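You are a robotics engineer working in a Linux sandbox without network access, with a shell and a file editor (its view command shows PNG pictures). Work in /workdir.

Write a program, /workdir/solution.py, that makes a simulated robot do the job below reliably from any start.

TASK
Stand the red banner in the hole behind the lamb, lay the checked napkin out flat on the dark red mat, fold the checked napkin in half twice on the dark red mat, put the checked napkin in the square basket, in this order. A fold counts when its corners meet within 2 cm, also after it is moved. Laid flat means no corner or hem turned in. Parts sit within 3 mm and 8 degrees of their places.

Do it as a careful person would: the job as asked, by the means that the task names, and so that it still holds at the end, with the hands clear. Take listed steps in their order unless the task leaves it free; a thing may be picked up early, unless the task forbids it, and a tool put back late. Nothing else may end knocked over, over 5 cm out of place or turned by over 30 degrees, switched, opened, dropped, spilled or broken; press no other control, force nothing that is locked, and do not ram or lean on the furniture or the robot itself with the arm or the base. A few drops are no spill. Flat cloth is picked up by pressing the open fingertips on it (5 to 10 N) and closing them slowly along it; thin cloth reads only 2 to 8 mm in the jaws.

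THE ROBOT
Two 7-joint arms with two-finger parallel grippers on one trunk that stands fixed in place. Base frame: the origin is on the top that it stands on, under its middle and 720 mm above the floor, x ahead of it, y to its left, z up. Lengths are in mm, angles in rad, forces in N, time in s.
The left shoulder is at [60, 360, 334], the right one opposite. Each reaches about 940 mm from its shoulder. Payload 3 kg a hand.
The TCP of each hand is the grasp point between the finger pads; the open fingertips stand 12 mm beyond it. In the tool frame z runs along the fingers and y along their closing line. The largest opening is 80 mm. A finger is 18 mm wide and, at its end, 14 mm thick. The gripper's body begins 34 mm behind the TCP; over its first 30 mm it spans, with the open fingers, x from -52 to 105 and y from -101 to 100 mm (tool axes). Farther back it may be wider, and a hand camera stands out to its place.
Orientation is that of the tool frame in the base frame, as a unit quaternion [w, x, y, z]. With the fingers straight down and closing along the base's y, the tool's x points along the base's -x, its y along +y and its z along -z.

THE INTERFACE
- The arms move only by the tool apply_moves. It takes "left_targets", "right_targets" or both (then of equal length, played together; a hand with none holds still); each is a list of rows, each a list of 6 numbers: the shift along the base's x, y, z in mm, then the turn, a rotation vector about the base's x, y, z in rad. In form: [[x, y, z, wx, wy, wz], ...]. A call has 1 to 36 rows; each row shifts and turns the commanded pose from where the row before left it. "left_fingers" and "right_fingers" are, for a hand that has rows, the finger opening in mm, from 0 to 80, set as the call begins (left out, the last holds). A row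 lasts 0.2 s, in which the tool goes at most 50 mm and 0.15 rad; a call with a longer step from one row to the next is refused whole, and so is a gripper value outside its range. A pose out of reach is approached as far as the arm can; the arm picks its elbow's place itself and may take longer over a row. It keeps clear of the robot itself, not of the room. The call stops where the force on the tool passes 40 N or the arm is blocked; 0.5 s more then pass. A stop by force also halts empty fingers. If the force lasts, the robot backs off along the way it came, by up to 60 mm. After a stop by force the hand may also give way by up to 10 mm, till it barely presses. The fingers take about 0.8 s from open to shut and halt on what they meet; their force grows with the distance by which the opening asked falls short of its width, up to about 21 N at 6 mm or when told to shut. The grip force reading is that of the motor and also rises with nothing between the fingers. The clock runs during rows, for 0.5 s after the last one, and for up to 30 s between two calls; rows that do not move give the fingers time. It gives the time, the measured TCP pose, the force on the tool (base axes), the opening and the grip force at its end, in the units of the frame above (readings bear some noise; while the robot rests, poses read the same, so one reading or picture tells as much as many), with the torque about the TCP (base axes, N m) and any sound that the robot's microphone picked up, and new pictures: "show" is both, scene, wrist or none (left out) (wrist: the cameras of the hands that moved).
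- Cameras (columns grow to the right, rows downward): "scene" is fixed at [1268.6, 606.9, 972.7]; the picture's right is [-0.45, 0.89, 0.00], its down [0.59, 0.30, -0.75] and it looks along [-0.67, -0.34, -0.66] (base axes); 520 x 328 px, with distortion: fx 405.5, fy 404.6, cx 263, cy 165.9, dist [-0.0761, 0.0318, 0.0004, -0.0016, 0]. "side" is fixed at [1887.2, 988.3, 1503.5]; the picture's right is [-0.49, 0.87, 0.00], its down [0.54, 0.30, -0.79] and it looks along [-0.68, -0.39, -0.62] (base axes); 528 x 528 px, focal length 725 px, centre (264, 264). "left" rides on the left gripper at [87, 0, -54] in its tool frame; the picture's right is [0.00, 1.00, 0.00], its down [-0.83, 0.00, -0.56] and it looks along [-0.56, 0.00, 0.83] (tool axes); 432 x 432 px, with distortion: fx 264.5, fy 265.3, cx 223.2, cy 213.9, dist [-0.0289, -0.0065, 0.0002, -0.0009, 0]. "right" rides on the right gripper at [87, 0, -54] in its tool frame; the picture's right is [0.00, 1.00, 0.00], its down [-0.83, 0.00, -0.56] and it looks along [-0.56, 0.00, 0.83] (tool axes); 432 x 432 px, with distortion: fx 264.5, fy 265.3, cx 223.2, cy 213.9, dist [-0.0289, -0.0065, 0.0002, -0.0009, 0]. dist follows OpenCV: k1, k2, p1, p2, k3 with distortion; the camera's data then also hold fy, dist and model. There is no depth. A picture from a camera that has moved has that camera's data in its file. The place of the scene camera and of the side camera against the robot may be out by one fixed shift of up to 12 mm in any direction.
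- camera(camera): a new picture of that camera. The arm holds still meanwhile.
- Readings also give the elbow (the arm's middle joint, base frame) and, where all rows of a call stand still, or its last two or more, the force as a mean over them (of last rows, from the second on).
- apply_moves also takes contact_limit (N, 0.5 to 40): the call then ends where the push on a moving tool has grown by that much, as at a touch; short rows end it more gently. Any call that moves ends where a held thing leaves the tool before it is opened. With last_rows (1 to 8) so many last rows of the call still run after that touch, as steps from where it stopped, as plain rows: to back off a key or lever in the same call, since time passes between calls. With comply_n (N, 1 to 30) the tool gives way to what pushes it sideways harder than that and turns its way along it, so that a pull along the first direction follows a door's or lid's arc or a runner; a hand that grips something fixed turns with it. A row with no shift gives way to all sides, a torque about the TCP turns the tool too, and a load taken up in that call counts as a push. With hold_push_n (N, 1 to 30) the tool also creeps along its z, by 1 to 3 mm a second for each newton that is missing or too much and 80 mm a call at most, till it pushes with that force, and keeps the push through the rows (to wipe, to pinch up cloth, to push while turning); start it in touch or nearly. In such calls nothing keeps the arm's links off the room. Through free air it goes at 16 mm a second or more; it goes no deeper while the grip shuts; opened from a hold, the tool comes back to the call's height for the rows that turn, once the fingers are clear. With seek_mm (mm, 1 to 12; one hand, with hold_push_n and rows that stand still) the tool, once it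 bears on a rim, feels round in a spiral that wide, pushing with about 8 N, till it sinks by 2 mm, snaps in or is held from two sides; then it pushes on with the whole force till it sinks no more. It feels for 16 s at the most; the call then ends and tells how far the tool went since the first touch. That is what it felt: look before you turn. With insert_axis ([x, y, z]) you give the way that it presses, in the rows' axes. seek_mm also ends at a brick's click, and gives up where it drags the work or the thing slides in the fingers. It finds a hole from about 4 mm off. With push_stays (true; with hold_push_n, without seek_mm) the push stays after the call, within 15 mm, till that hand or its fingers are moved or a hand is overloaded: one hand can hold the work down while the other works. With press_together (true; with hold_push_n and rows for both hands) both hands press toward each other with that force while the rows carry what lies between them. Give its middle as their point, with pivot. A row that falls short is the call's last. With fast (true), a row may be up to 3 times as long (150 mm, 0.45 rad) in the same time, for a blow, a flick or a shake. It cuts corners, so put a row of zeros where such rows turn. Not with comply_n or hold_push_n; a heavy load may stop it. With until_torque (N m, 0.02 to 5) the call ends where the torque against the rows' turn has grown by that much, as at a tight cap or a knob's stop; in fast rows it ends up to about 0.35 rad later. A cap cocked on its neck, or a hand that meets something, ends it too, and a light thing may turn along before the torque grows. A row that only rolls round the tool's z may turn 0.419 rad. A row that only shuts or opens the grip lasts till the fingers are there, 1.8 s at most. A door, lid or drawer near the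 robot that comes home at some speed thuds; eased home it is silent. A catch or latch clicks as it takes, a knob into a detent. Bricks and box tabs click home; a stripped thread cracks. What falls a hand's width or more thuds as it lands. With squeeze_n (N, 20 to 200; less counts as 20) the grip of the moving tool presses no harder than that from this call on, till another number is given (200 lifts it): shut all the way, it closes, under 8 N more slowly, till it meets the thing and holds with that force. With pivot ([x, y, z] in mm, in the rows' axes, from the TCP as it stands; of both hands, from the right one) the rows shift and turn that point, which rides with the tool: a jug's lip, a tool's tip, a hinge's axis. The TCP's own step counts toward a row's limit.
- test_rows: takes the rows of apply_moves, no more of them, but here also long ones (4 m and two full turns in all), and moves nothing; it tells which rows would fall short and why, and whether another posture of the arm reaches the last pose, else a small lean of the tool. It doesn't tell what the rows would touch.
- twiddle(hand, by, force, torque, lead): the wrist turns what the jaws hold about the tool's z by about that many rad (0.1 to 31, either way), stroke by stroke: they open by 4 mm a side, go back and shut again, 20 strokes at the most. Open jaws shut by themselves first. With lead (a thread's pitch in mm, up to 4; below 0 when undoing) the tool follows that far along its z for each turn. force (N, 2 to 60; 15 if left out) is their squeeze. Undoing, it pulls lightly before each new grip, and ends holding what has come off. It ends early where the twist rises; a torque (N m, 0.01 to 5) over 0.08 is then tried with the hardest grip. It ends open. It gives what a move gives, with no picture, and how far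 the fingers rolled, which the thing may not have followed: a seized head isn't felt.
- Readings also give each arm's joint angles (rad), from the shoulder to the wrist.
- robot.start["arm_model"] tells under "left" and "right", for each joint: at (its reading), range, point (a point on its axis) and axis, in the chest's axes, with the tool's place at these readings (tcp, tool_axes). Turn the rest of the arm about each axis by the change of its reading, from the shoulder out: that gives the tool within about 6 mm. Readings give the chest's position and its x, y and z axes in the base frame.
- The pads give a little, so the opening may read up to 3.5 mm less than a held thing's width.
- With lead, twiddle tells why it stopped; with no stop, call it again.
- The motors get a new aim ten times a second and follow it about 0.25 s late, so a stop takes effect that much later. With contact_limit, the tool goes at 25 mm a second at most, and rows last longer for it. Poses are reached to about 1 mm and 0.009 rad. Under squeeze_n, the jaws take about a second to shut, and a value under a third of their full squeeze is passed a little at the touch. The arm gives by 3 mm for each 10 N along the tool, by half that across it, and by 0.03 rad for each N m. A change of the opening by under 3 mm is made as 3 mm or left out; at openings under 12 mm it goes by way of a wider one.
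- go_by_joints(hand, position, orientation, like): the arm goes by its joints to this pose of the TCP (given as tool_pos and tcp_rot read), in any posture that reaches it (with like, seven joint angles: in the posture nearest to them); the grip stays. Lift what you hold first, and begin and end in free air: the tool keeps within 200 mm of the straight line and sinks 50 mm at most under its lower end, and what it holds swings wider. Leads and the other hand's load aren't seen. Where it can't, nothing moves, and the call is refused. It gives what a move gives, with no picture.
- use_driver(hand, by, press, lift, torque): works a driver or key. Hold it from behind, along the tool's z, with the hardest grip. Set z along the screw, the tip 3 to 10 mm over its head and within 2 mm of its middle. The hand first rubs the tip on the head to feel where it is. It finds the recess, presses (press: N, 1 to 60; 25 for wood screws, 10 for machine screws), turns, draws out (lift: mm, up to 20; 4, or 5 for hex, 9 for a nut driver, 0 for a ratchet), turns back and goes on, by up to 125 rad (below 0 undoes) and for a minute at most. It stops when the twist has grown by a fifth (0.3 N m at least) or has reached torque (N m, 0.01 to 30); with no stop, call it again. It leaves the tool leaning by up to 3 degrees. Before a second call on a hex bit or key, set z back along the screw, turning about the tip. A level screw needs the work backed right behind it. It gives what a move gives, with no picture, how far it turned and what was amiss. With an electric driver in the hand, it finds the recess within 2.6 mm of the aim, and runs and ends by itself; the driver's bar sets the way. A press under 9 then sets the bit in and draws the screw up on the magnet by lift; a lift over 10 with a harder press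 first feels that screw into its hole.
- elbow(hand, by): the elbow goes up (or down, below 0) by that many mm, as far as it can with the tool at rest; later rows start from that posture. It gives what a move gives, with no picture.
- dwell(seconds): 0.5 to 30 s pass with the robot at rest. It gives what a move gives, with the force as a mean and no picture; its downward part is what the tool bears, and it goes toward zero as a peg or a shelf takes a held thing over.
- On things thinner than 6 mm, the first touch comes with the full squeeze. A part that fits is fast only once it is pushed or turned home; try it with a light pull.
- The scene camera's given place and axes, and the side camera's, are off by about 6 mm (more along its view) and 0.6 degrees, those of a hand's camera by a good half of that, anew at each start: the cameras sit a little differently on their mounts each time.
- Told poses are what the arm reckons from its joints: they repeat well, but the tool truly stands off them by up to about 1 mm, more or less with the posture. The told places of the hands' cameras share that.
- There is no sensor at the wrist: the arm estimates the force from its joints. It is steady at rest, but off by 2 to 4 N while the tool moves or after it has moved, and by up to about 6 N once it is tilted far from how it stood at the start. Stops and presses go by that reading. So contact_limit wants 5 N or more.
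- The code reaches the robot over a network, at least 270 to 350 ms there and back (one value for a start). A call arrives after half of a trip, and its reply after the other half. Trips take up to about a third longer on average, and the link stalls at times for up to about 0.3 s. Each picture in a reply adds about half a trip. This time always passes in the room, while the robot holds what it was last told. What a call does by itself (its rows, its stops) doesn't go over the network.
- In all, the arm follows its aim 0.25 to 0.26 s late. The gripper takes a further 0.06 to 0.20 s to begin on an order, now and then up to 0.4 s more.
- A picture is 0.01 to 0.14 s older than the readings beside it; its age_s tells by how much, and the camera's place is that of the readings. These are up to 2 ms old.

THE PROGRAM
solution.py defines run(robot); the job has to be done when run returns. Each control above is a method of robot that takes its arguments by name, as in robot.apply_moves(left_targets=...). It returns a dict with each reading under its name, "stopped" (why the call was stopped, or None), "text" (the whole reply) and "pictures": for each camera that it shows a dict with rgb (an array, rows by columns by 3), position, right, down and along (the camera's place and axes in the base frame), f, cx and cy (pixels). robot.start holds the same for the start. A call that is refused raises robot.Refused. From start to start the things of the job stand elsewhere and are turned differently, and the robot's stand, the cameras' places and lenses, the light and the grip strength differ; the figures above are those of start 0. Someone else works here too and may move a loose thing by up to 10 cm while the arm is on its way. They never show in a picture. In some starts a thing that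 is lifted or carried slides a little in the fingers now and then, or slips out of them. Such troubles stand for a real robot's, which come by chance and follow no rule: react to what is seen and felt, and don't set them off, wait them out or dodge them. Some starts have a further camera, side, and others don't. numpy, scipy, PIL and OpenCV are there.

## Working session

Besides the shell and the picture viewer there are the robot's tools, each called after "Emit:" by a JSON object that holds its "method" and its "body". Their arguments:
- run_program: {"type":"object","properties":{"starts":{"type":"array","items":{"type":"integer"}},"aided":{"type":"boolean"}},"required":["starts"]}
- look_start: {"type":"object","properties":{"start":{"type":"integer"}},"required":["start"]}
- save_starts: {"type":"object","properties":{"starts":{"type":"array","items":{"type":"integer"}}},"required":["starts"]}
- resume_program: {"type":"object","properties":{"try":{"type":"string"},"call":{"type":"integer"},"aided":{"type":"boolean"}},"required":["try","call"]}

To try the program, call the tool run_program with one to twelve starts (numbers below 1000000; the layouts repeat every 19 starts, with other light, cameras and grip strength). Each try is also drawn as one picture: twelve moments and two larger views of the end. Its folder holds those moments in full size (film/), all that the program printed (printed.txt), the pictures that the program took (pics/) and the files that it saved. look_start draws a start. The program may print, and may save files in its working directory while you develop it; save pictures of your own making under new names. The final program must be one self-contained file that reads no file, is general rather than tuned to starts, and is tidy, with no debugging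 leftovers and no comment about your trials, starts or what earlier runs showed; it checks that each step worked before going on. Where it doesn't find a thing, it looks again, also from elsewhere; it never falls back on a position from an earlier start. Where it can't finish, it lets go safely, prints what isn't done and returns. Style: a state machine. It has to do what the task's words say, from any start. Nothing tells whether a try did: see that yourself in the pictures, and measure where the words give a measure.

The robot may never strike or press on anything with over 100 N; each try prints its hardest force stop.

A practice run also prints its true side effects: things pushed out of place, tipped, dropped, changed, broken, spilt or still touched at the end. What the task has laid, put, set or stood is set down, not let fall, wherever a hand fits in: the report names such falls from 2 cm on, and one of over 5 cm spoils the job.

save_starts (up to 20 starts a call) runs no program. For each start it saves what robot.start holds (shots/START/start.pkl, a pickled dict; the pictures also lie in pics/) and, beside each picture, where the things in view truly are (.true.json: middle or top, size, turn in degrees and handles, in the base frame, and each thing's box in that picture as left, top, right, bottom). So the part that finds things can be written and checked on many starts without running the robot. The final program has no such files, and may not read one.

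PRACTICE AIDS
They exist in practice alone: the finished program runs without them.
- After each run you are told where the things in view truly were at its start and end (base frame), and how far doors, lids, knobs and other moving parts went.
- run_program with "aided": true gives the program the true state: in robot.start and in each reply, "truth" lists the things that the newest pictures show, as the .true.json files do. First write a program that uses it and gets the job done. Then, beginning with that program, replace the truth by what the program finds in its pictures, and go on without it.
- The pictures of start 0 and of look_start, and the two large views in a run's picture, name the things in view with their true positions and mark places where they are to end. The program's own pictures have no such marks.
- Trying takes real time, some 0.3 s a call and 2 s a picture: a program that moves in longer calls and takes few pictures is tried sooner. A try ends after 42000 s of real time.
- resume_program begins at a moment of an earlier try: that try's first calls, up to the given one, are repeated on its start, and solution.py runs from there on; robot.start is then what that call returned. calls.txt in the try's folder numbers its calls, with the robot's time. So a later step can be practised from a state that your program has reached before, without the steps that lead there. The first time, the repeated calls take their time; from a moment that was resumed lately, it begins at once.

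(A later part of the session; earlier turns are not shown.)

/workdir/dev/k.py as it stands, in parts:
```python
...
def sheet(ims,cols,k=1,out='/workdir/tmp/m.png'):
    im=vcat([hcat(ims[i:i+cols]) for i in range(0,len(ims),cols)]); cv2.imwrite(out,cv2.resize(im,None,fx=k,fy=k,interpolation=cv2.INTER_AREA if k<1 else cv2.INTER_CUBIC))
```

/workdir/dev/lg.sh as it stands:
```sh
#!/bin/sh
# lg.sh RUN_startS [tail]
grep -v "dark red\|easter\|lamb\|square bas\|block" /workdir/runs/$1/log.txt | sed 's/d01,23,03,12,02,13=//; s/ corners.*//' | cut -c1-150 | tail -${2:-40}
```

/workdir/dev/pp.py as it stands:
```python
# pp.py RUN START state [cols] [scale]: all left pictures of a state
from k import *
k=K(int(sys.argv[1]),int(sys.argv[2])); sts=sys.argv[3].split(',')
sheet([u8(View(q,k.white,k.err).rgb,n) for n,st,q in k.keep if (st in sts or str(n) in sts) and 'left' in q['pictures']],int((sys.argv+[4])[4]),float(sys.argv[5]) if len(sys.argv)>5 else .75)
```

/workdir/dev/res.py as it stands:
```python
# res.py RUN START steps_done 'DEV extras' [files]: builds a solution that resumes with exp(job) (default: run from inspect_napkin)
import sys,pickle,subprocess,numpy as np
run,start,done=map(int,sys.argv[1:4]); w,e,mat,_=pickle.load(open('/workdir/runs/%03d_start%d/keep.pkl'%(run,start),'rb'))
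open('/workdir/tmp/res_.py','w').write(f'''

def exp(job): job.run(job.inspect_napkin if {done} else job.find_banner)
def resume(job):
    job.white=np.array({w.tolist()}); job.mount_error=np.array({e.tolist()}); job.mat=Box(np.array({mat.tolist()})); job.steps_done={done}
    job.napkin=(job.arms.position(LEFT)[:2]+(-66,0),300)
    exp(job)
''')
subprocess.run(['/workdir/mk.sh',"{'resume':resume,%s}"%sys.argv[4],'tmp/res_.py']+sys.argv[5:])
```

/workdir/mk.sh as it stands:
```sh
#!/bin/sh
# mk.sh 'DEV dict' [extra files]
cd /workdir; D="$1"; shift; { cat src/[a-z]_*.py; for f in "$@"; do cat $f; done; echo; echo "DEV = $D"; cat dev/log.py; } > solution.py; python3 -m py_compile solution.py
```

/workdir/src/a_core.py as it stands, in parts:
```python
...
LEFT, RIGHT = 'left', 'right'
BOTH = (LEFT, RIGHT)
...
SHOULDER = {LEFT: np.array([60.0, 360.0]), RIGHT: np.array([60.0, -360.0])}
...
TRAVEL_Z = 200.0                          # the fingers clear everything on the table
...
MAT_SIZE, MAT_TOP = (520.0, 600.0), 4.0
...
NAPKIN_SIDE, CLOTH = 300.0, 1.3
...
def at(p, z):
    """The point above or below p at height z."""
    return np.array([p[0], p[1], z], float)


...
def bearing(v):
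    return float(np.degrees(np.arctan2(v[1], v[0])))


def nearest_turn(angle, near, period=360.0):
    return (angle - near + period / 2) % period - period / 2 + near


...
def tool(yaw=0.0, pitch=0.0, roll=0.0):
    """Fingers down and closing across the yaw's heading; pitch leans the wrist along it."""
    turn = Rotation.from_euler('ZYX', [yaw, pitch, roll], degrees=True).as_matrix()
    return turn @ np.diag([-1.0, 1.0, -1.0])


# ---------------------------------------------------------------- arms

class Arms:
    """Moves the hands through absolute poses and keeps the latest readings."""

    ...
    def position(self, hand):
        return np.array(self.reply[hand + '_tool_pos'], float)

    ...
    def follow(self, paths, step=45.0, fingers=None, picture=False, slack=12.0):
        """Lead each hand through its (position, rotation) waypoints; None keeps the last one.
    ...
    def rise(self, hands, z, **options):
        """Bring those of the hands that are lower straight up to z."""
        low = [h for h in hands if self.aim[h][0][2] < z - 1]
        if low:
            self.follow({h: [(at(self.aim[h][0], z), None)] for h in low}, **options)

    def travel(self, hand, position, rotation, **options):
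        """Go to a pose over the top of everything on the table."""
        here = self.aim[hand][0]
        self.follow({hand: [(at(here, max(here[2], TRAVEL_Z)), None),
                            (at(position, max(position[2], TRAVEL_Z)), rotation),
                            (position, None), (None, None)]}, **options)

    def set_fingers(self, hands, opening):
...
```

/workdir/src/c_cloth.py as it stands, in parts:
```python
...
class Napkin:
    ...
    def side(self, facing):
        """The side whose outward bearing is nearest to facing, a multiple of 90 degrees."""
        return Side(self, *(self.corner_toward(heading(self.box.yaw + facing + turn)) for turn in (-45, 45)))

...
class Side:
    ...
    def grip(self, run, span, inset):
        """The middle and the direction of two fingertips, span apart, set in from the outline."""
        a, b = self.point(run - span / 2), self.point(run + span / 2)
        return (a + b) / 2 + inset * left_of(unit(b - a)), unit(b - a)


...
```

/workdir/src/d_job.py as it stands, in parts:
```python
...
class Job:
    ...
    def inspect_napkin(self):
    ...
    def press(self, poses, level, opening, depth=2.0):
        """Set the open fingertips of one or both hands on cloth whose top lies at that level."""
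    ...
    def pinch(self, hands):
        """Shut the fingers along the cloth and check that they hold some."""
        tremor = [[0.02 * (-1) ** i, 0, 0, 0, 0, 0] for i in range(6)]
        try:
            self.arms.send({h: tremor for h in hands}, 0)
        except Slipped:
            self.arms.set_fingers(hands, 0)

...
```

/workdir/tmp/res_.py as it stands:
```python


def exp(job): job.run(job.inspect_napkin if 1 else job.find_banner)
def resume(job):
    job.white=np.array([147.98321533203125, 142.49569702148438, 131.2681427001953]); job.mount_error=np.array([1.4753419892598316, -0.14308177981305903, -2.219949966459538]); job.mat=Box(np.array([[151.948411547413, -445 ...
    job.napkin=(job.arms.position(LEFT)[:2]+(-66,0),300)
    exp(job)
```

```bash
cd /workdir && dev/lg.sh 035_start109 40 | cut -c1-130; python3 dev/pp.py 35 109 x,inspect_napkin 4 .8
```

```text
== inspect_napkin after call 0
  #1 t91 l [545.9, -105.0, 211.6] F[0, 0, 0] w79.9 
      nap 558,62,5 417,6,5 371,-282,12 599,-231,5 top32 open0.77 [152, 234, 296, 292, 392, 299]
  #2 t93 l [524.4, -113.7, 341.9] F[1, -1, -2] w79.9 
   seen share 0.746 box [249. 316.] sides [(297, 7, 90), (204, 9, 76), (305, 22, 98), (237, 15, 59)]
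  #3 t97 l [521.1, 36.2, 200.3] F[0, -1, 1] w60.1 
  #4 t102 r [553.7, -229.5, 199.6] F[0, 0, 1] w60.1 
  #5 t104 l [521.6, 36.3, 58.0] F[-1, 0, -1] w60.1 | r [553.2, -229.8, 57.8] F[-1, 0, 1] w60.1 
  #6 t107 l [521.2, 37.1, 17.8] F[-1, 2, 6] w60.1 | r [553.9, -229.0, 18.0] F[-2, 0, 9] w60.1 
      nap 559,62,4 417,6,5 371,-282,12 599,-231,4 top32 open0.77 [153, 234, 296, 292, 392, 299]
  #7 t114 l [522.0, 36.5, 17.7] F[1, -1, 4] w2.2 | r [555.0, -228.9, 18.1] F[0, 0, 8] w2.9 
  #8 t116 l [521.0, 37.1, 60.2] F[2, -1, 0] w2.2 | r [553.2, -229.1, 59.9] F[0, 0, 1] w2.9 
      nap 521,51,34 421,6,5 365,-280,5 560,-238,33 top62 open0.66 [113, 201, 292, 291, 367, 282]
  #9 t120 l [289.4, 86.5, 290.5] F[1, -3, -2] w2.2 | r [289.6, -187.2, 290.0] F[2, 2, 0] w2.9 
      nap 294,99,264 278,78,39 289,-212,61 295,-198,262 top295 open0.10 [227, 202, 297, 291, 371, 355]
  #10 t125 l [554.6, 86.4, 38.6] F[0, -2, 1] w2.2 | r [555.2, -187.1, 38.2] F[0, 2, 2] w2.9 
      nap 559,100,13 322,83,12 341,-213,8 560,-197,10 top43 open0.82 [238, 220, 297, 297, 381, 367]
  #11 t129 l [540.7, 86.5, 17.8] F[0, -3, 1] w2.2 | r [542.0, -184.7, 24.3] F[0, 5, 15] w3.2 
      nap 554,100,4 323,83,12 341,-213,8 554,-195,5 top28 open0.80 [232, 214, 295, 297, 379, 362]
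  #12 t131 l [554.5, 87.0, 17.9] F[-1, -1, 4] w2.2 | r [554.3, -185.9, 19.9] F[-3, 3, 8] w2.9 
      nap 567,101,4 324,78,12 347,-221,5 568,-196,5 top26 open0.83 [244, 222, 297, 300, 390, 367]
  #13 t133 l [561.0, 87.8, 17.7] F[-1, -1, 4] w13.0 | r [561.6, -186.8, 18.0] F[0, 1, 4] w13.0 
  #14 t134 l [567.8, 87.4, 17.6] F[-2, -1, 4] w25.9 | r [567.8, -186.3, 17.7] F[-2, 2, 5] w25.9 
      nap 593,101,4 324,78,12 350,-221,5 594,-193,4 top22 open0.90 [270, 246, 294, 300, 403, 383]
  #15 t135 l [575.4, 86.9, 17.6] F[-2, 0, 3] w38.9 | r [575.6, -186.4, 17.8] F[-1, 1, 4] w39.2 
  #16 t136 l [582.2, 86.8, 17.6] F[-1, -1, 4] w51.8 | r [582.7, -186.8, 17.8] F[-2, 1, 5] w52.2 
      nap 620,100,4 324,78,12 352,-222,5 621,-193,4 top22 open0.96 [297, 271, 293, 301, 419, 402]
  #17 t139 l [581.6, 87.4, 80.2] F[0, -1, 0] w52.2 | r [582.0, -186.8, 80.2] F[0, -1, 1] w52.2 
== inspect_napkin after call 17
  #18 t143 r [479.5, -479.7, 300.6] F[1, 0, 1] w52.2 
  #19 t147 l [525.5, -49.6, 304.5] F[-1, -2, 0] w79.9 
      nap 617,103,5 324,78,12 352,-222,5 621,-192,5 top20 open0.96 [294, 271, 295, 301, 419, 401]
   seen share 0.919 box [301. 303.] sides [(294, 9, 90), (299, 6, 78), (303, 8, 80), (271, 4, 86)]
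```

View /workdir/tmp/m.png

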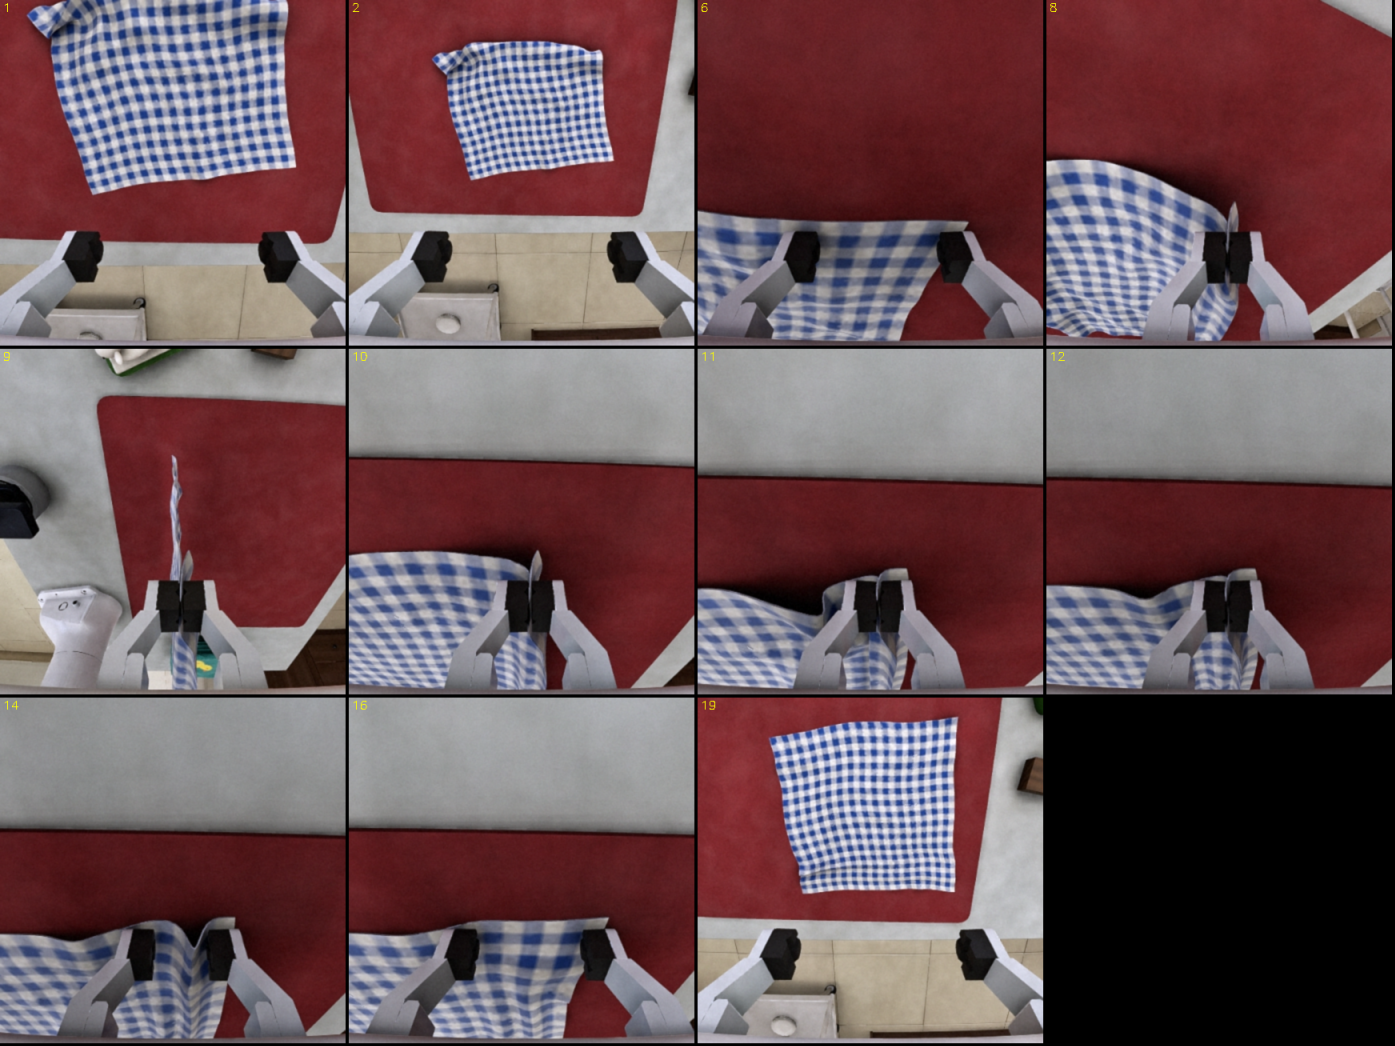

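```bash
cd /workdir && cat > dev/rp.py <<'EOF'
# rp.py FOLDER cam first last cols : crops of the fingers' neighbourhood
from k import *
fs=sorted(glob.glob('/workdir/runs/%s/pics/*_right.png'%sys.argv[1])); ims=[];ims2=[]
for f in fs:
    n=int(f.split('/')[-1][:3])
    if int(sys.argv[2])<=n<=int(sys.argv[3]):
        for g,L in ((f,ims),(f.replace('right','left'),ims2)):
            im=cv2.imread(g)
            if im is None: continue
            im=np.clip(im[215:425,110:330]*1.5,0,255).astype(np.uint8)
            if L is ims: im=im[:,::-1].copy()
            cv2.putText(im,str(n),(3,14),0,0.5,(0,255,255),1); L.append(im)
sheet(ims+ims2,len(ims))
EOF
ls runs/035_start109/pics | grep right.png | tr '\n' ' '; python3 dev/rp.py 035_start109 4 99
```

```text
051_right.png 054_right.png 055_right.png 056_right.png 058_right.png 059_right.png 062_right.png 064_right.png 
```

View /workdir/tmp/m.png

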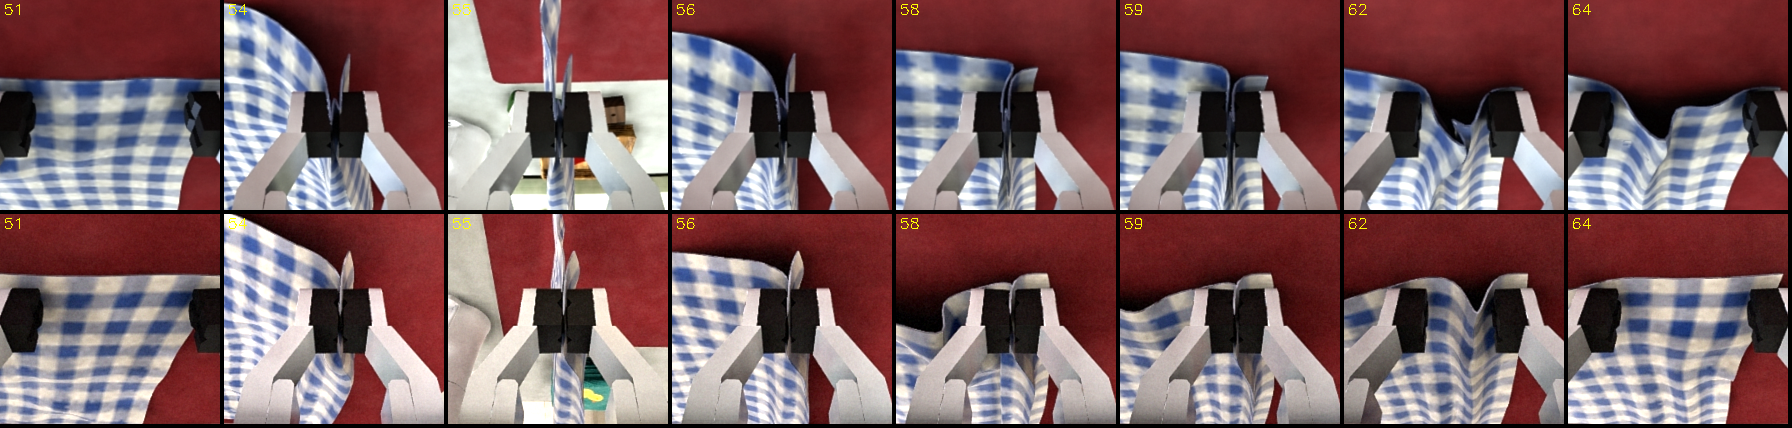

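```bash
cd /workdir && cat > dev/x4.py <<'EOF'

def exp(job):
    arms=job.arms
    for w in (34,40,46,54,64):
        job.inspect_napkin(); STATE[0]='x'
        sides = job.napkin.side(180), job.napkin.side(0)
        grips = [side.grip(side.length / 2, w + 14, 12) for side in sides]
        job.press({h: (p, tool(nearest_turn(bearing(d) - 90, o, 180))) for h, o, (p, d) in zip(BOTH, (0,180), grips)}, MAT_TOP + CLOTH, w, 2.5)
        job.pinch(BOTH); arms.follow({h:[(None,None)] for h in BOTH},picture=True)
        for o in range(14,w+12,12): arms.follow({h:[(None,None)]*2 for h in BOTH},fingers=o)
        arms.rise(BOTH,200)
EOF
python3 dev/res.py 31 113 1 "" dev/x4.py
```

```text
(no output)
```

Emit:
{"method": "resume_program", "body": {"try": "031_start113", "call": 42, "aided": true}}

```text
start 113: the program ran to its end; ended at 144 s after 4 calls; force stops 0; side effects: none; picture: runs/036_start113/film.png
truly, at the start (base frame, mm): plaster lamb middle [271.0, 226.0, 40.0], turned 153.0 degrees; easter banner middle [408.0, 218.0, 73.0], turned -81.0 degrees; checked napkin middle [599.0, 322.0, 11.0], its own corners [[504.0, 440.0, 1.0], [507.0, 224.0, 1.0], [690.0, 192.0, 1.0], [683.0, 427.0, 1.0]], 48% lying open; dark red mat top [406.0, -148.0, 4.0], turned -91.0 degrees; square basket top [361.0, 413.0, 5.0], turned -90.0 degrees; square basket middle [361.0, 413.0, 15.0], turned -90.0 degrees; white egg middle [546.0, 742.0, 71.0], turned 0.0 degrees; dye bowl middle [290.0, 750.0, 80.0], turned 0.0 degrees; white egg middle [494.0, 794.0, 71.0], turned 0.0 degrees; boiled egg tray middle [520.0, 820.0, 50.0], turned 90.0 degrees; white egg middle [546.0, 846.0, 71.0], turned 0.0 degrees; dark red mat middle [406.0, -148.0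, 2.0], turned -91.0 degrees; banner block middle [404.0, 245.0, 12.0], turned -81.0 degrees
truly, at the end (base frame, mm): plaster lamb middle [270.0, 226.0, 40.0], turned 153.0 degrees; easter banner middle [333.0, 191.0, 71.0], turned -31.0 degrees; checked napkin middle [459.0, -134.0, 5.0], its own corners [[612.0, 22.0, 5.0], [312.0, 14.0, 5.0], [320.0, -287.0, 5.0], [608.0, -271.0, 5.0]], 99% lying open; dark red mat top [406.0, -148.0, 4.0], turned -91.0 degrees; square basket top [361.0, 413.0, 5.0], turned -90.0 degrees; dark red mat middle [406.0, -148.0, 2.0], turned -91.0 degrees; banner block middle [404.0, 245.0, 12.0], turned -81.0 degrees; small t-shirt middle [369.0, -584.0, 52.0], its own corners (two of the hem, then the upper outer ends) [[479.0, -559.0, 55.0], [476.0, -634.0, 49.0], [397.0, -651.0, 51.0], [400.0, -521.0, 52.0]], the middle of its top edge [480.0, -582.0, 51.0], 29% lying open
^^^^^^^^^^^^^^^^^^^^^^^^^^^^^^^^^^^^^^^^^^^^^^^^^^^^^^^^^^^^^^^^^^^^^^^^^^^^^^^^^^^^^^^^^^^
  File "solution.py", line 868, in press
    arms.travel(hand, at(place, TRAVEL_Z), rotation, fingers=opening)
    ~~~~~~~~~~~^^^^^^^^^^^^^^^^^^^^^^^^^^^^^^^^^^^^^^^^^^^^^^^^^^^^^^
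  File "solution.py", line 182, in travel
    self.follow({hand: [(at(here, max(here[2], TRAVEL_Z)), None),
    ~~~~~~~~~~~^^^^^^^^^^^^^^^^^^^^^^^^^^^^^^^^^^^^^^^^^^^^^^^^^^
                        (at(position, max(position[2], TRAVEL_Z)), rotation),
                        ^^^^^^^^^^^^^^^^^^^^^^^^^^^^^^^^^^^^^^^^^^^^^^^^^^^^^
                        (position, None), (None, None)]}, **options)
                        ^^^^^^^^^^^^^^^^^^^^^^^^^^^^^^^^^^^^^^^^^^^^
  File "solution.py", line 165, in follow
    raise Setback(f'the {hand} hand fell short of its aim')
<run_path>.Setback: the right hand fell short of its aim

[0.99] t=144 real 12
```

```bash
cd /workdir && dev/lg.sh 036_start113 400 | grep -A1 "w[0-9]\.[0-9] |\|seen" | cut -c1-130; cat > dev/rp.py <<'EOF'
# rp.py FOLDER first step : crops of the fingers' neighbourhood
from k import *
fs=sorted(glob.glob('/workdir/runs/%s/pics/*_right.png'%sys.argv[1])); ims=[];ims2=[]
for f in fs[int(sys.argv[2])::int(sys.argv[3])]:
    n=int(f.split('/')[-1][:3])
    for g,L in ((f,ims),(f.replace('right','left'),ims2)):
        im=cv2.imread(g)
        if im is None: continue
        im=np.clip(im[215:425,140:300]*1.5,0,255).astype(np.uint8)
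        if L is ims: im=im[:,::-1].copy()
        cv2.putText(im,str(n),(3,14),0,0.5,(0,255,255),1); L.append(im)
sheet(ims+ims2,len(ims),float((sys.argv+[1])[4]))
EOF
python3 dev/rp.py 036_start113 1 2 1.5
```

```text
   seen share 0.948 box [306. 307.] sides [(296, 14, 94), (303, 10, 64), (303, 10, 82), (286, 6, 92)]
  #3 t138 l [319.1, -134.6, 200.0] F[0, 0, 2] w33.5 Traceback (most recent call last):
  File "/workdir/dev/rp.py", line 12, in <module>
    sheet(ims+ims2,len(ims),float((sys.argv+[1])[4]))
    ~~~~~^^^^^^^^^^^^^^^^^^^^^^^^^^^^^^^^^^^^^^^^^^^^
  File "/workdir/dev/k.py", line 23, in sheet
    im=vcat([hcat(ims[i:i+cols]) for i in range(0,len(ims),cols)]); cv2.imwrite(out,cv2.resize(im,None,fx=k,fy=k,interpolation=cv2.INTER_AREA if k<1 else cv2.INTER_CUBIC))
                                          ~~~~~^^^^^^^^^^^^^^^^^
ValueError: range() arg 3 must not be zero
```

View /workdir/tmp/m.png

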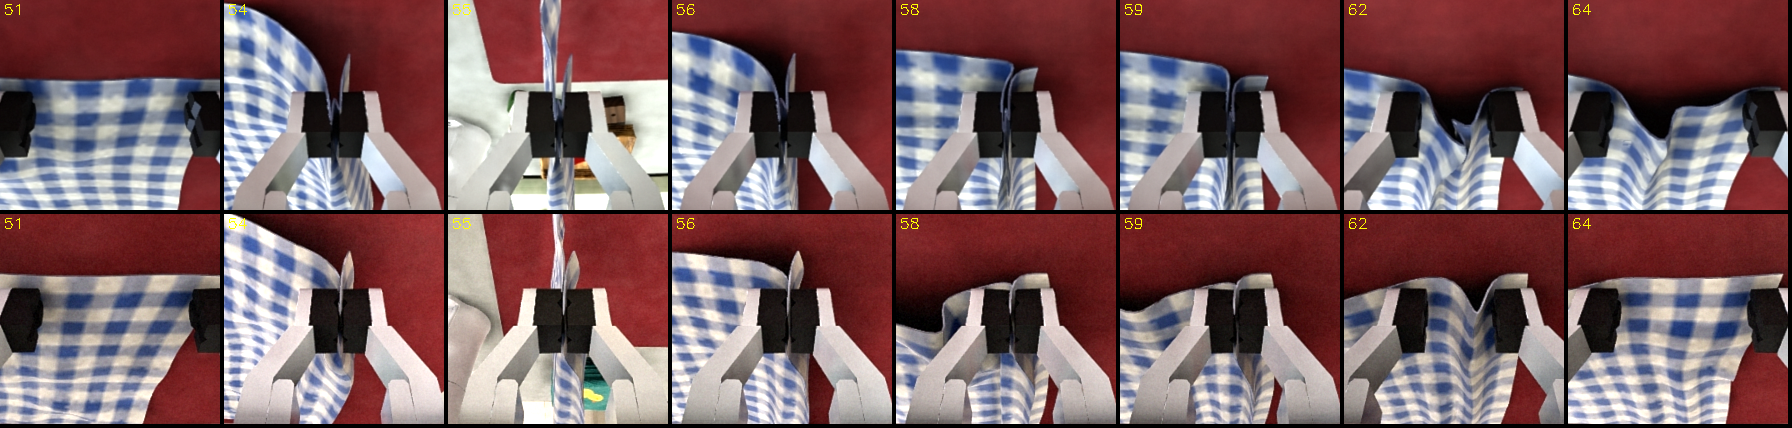

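```bash
cd /workdir && python3 - <<'EOF'
s=open('src/a_core.py').read()
s=s.replace('''        """Go to a pose over the top of everything on the table."""
        here = self.aim[hand][0]
        self.follow({hand: [(at(here, max(here[2], TRAVEL_Z)), None),
                            (at(position, max(position[2], TRAVEL_Z)), rotation),
                            (position, None), (None, None)]}, **options)
''','''        """Go to a pose over the top of everything on the table, turning the way the wrist can."""
        poses = self.aim[hand], (position, rotation)
        here, there = (at(p, max(p[2], TRAVEL_Z)) for p, _ in poses)
        yaws = [nearest_turn(bearing(r[:, 1]) - 90, easy_yaw(hand, p)) for p, r in poses]
        midway = [((here + there) / 2, tool(np.mean(yaws)))] if np.ptp(yaws) > 150 else []
        self.follow({hand: [(here, None), *midway, (there, rotation), (position, None), (None, None)]}, **options)
''')
s=s.replace('''    return turn @ np.diag([-1.0, 1.0, -1.0])
''','''    return turn @ np.diag([-1.0, 1.0, -1.0])


def easy_yaw(hand, place):
    """The middle of the yaws that a hand can take over a place."""
    return bearing(place[:2] - SHOULDER[hand]) + (-45 if hand == LEFT else 45)
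''')
open('src/a_core.py','w').write(s)
EOF
python3 dev/res.py 31 113 1 "" dev/x4.py
```

```text
(no output)
```

Emit:
{"method": "resume_program", "body": {"try": "031_start113", "call": 42, "aided": true}}

```text
start 113: the program ran to its end; ended at 359 s after 67 calls; force stops 0; side effects: none; picture: runs/037_start113/film.png
truly, at the start (base frame, mm): plaster lamb middle [271.0, 226.0, 40.0], turned 153.0 degrees; easter banner middle [408.0, 218.0, 73.0], turned -81.0 degrees; checked napkin middle [599.0, 322.0, 11.0], its own corners [[504.0, 440.0, 1.0], [507.0, 224.0, 1.0], [690.0, 192.0, 1.0], [683.0, 427.0, 1.0]], 48% lying open; dark red mat top [406.0, -148.0, 4.0], turned -91.0 degrees; square basket top [361.0, 413.0, 5.0], turned -90.0 degrees; square basket middle [361.0, 413.0, 15.0], turned -90.0 degrees; white egg middle [546.0, 742.0, 71.0], turned 0.0 degrees; dye bowl middle [290.0, 750.0, 80.0], turned 0.0 degrees; white egg middle [494.0, 794.0, 71.0], turned 0.0 degrees; boiled egg tray middle [520.0, 820.0, 50.0], turned 90.0 degrees; white egg middle [546.0, 846.0, 71.0], turned 0.0 degrees; dark red mat middle [406.0, -148.0, 2.0], turned -91.0 degrees; banner block middle [404.0, 245.0, 12.0], turned -81.0 degrees
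truly, at the end (base frame, mm): plaster lamb middle [270.0, 226.0, 40.0], turned 153.0 degrees; easter banner middle [333.0, 191.0, 71.0], turned -31.0 degrees; checked napkin middle [461.0, -133.0, 8.0], its own corners [[603.0, 8.0, 5.0], [307.0, -30.0, 5.0], [327.0, -266.0, 5.0], [612.0, -227.0, 5.0]], 80% lying open; dark red mat top [406.0, -148.0, 4.0], turned -91.0 degrees; square basket top [361.0, 413.0, 5.0], turned -90.0 degrees; dark red mat middle [406.0, -148.0, 2.0], turned -91.0 degrees; banner block middle [404.0, 245.0, 12.0], turned -81.0 degrees
[0.99] [0.96] [0.90] [0.90] [0.85] t=359 real 603
```

```bash
cd /workdir && dev/lg.sh 037_start113 400 | grep -A1 "w[0-9]\.[0-9] |\|seen" | cut -c1-130; python3 dev/rp.py 037_start113 1 2 1.5
```

```text
   seen share 0.948 box [307. 305.] sides [(296, 15, 95), (304, 11, 62), (303, 10, 82), (286, 6, 91)]
  #3 t138 l [319.6, -135.1, 200.0] F[0, 0, 2] w33.5 
--
  #7 t157 l [320.3, -137.2, 17.9] F[-1, 0, 6] w2.0 | r [591.6, -122.8, 17.6] F[0, -1, 5] w0.0 
  #8 t158 l [320.3, -137.2, 17.9] F[-1, 0, 6] w2.0 | r [591.6, -122.8, 17.6] F[0, -1, 5] w0.0 
      nap 606,21,5 306,-4,5 312,-273,5 610,-265,5 top19 open0.94 [301, 298, 286, 269, 416, 401]
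--
   seen share 0.920 box [303. 300.] sides [(290, 9, 94), (298, 11, 69), (286, 9, 81), (291, 9, 93)]
  #15 t178 l [320.3, -133.8, 200.6] F[-1, -1, 0] w39.5 
--
  #19 t197 l [320.4, -134.0, 17.9] F[-1, -1, 8] w2.5 | r [593.1, -121.8, 17.7] F[0, 0, 5] w2.5 
  #20 t198 l [320.5, -134.0, 17.9] F[-1, -1, 8] w2.5 | r [593.1, -121.8, 17.7] F[0, 0, 5] w2.5 
      nap 612,8,5 309,-7,5 316,-267,5 613,-251,5 top20 open0.89 [303, 297, 259, 260, 404, 390]
--
   seen share 0.877 box [309. 281.] sides [(263, 10, 101), (301, 8, 70), (278, 13, 83), (286, 11, 95)]
  #28 t233 l [320.4, -132.5, 200.3] F[0, -1, 0] w46.0 
--
  #32 t252 l [322.0, -133.5, 17.8] F[-1, 1, 8] w8.5 | r [593.1, -121.3, 17.8] F[-1, -1, 3] w2.0 
  #33 t253 l [322.0, -133.5, 17.8] F[-1, 1, 7] w8.5 | r [593.1, -121.3, 17.8] F[-1, -1, 3] w2.0 
      nap 614,9,5 312,-2,5 314,-259,5 612,-247,5 top20 open0.88 [302, 298, 256, 257, 402, 387]
--
   seen share 0.875 box [314. 279.] sides [(261, 9, 97), (305, 8, 69), (274, 13, 83), (287, 13, 94)]
  #41 t274 l [322.6, -134.2, 199.9] F[1, 0, 1] w54.0 
--
   seen share 0.813 box [309. 262.] sides [(253, 9, 98), (300, 11, 69), (249, 8, 81), (292, 13, 92)]
  #55 t317 l [325.1, -132.0, 200.0] F[0, 0, 1] w63.8 
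--
  #59 t333 l [326.1, -132.3, 17.7] F[0, -1, 6] w2.2 | r [594.2, -121.5, 17.7] F[0, 0, 4] w2.5 
  #60 t334 l [326.1, -132.3, 17.7] F[0, -1, 6] w2.2 | r [594.2, -121.5, 17.7] F[0, 0, 4] w2.5 
      nap 604,9,5 304,-37,5 317,-232,5 613,-206,5 top46 open0.72 [304, 297, 215, 195, 375, 352]
```

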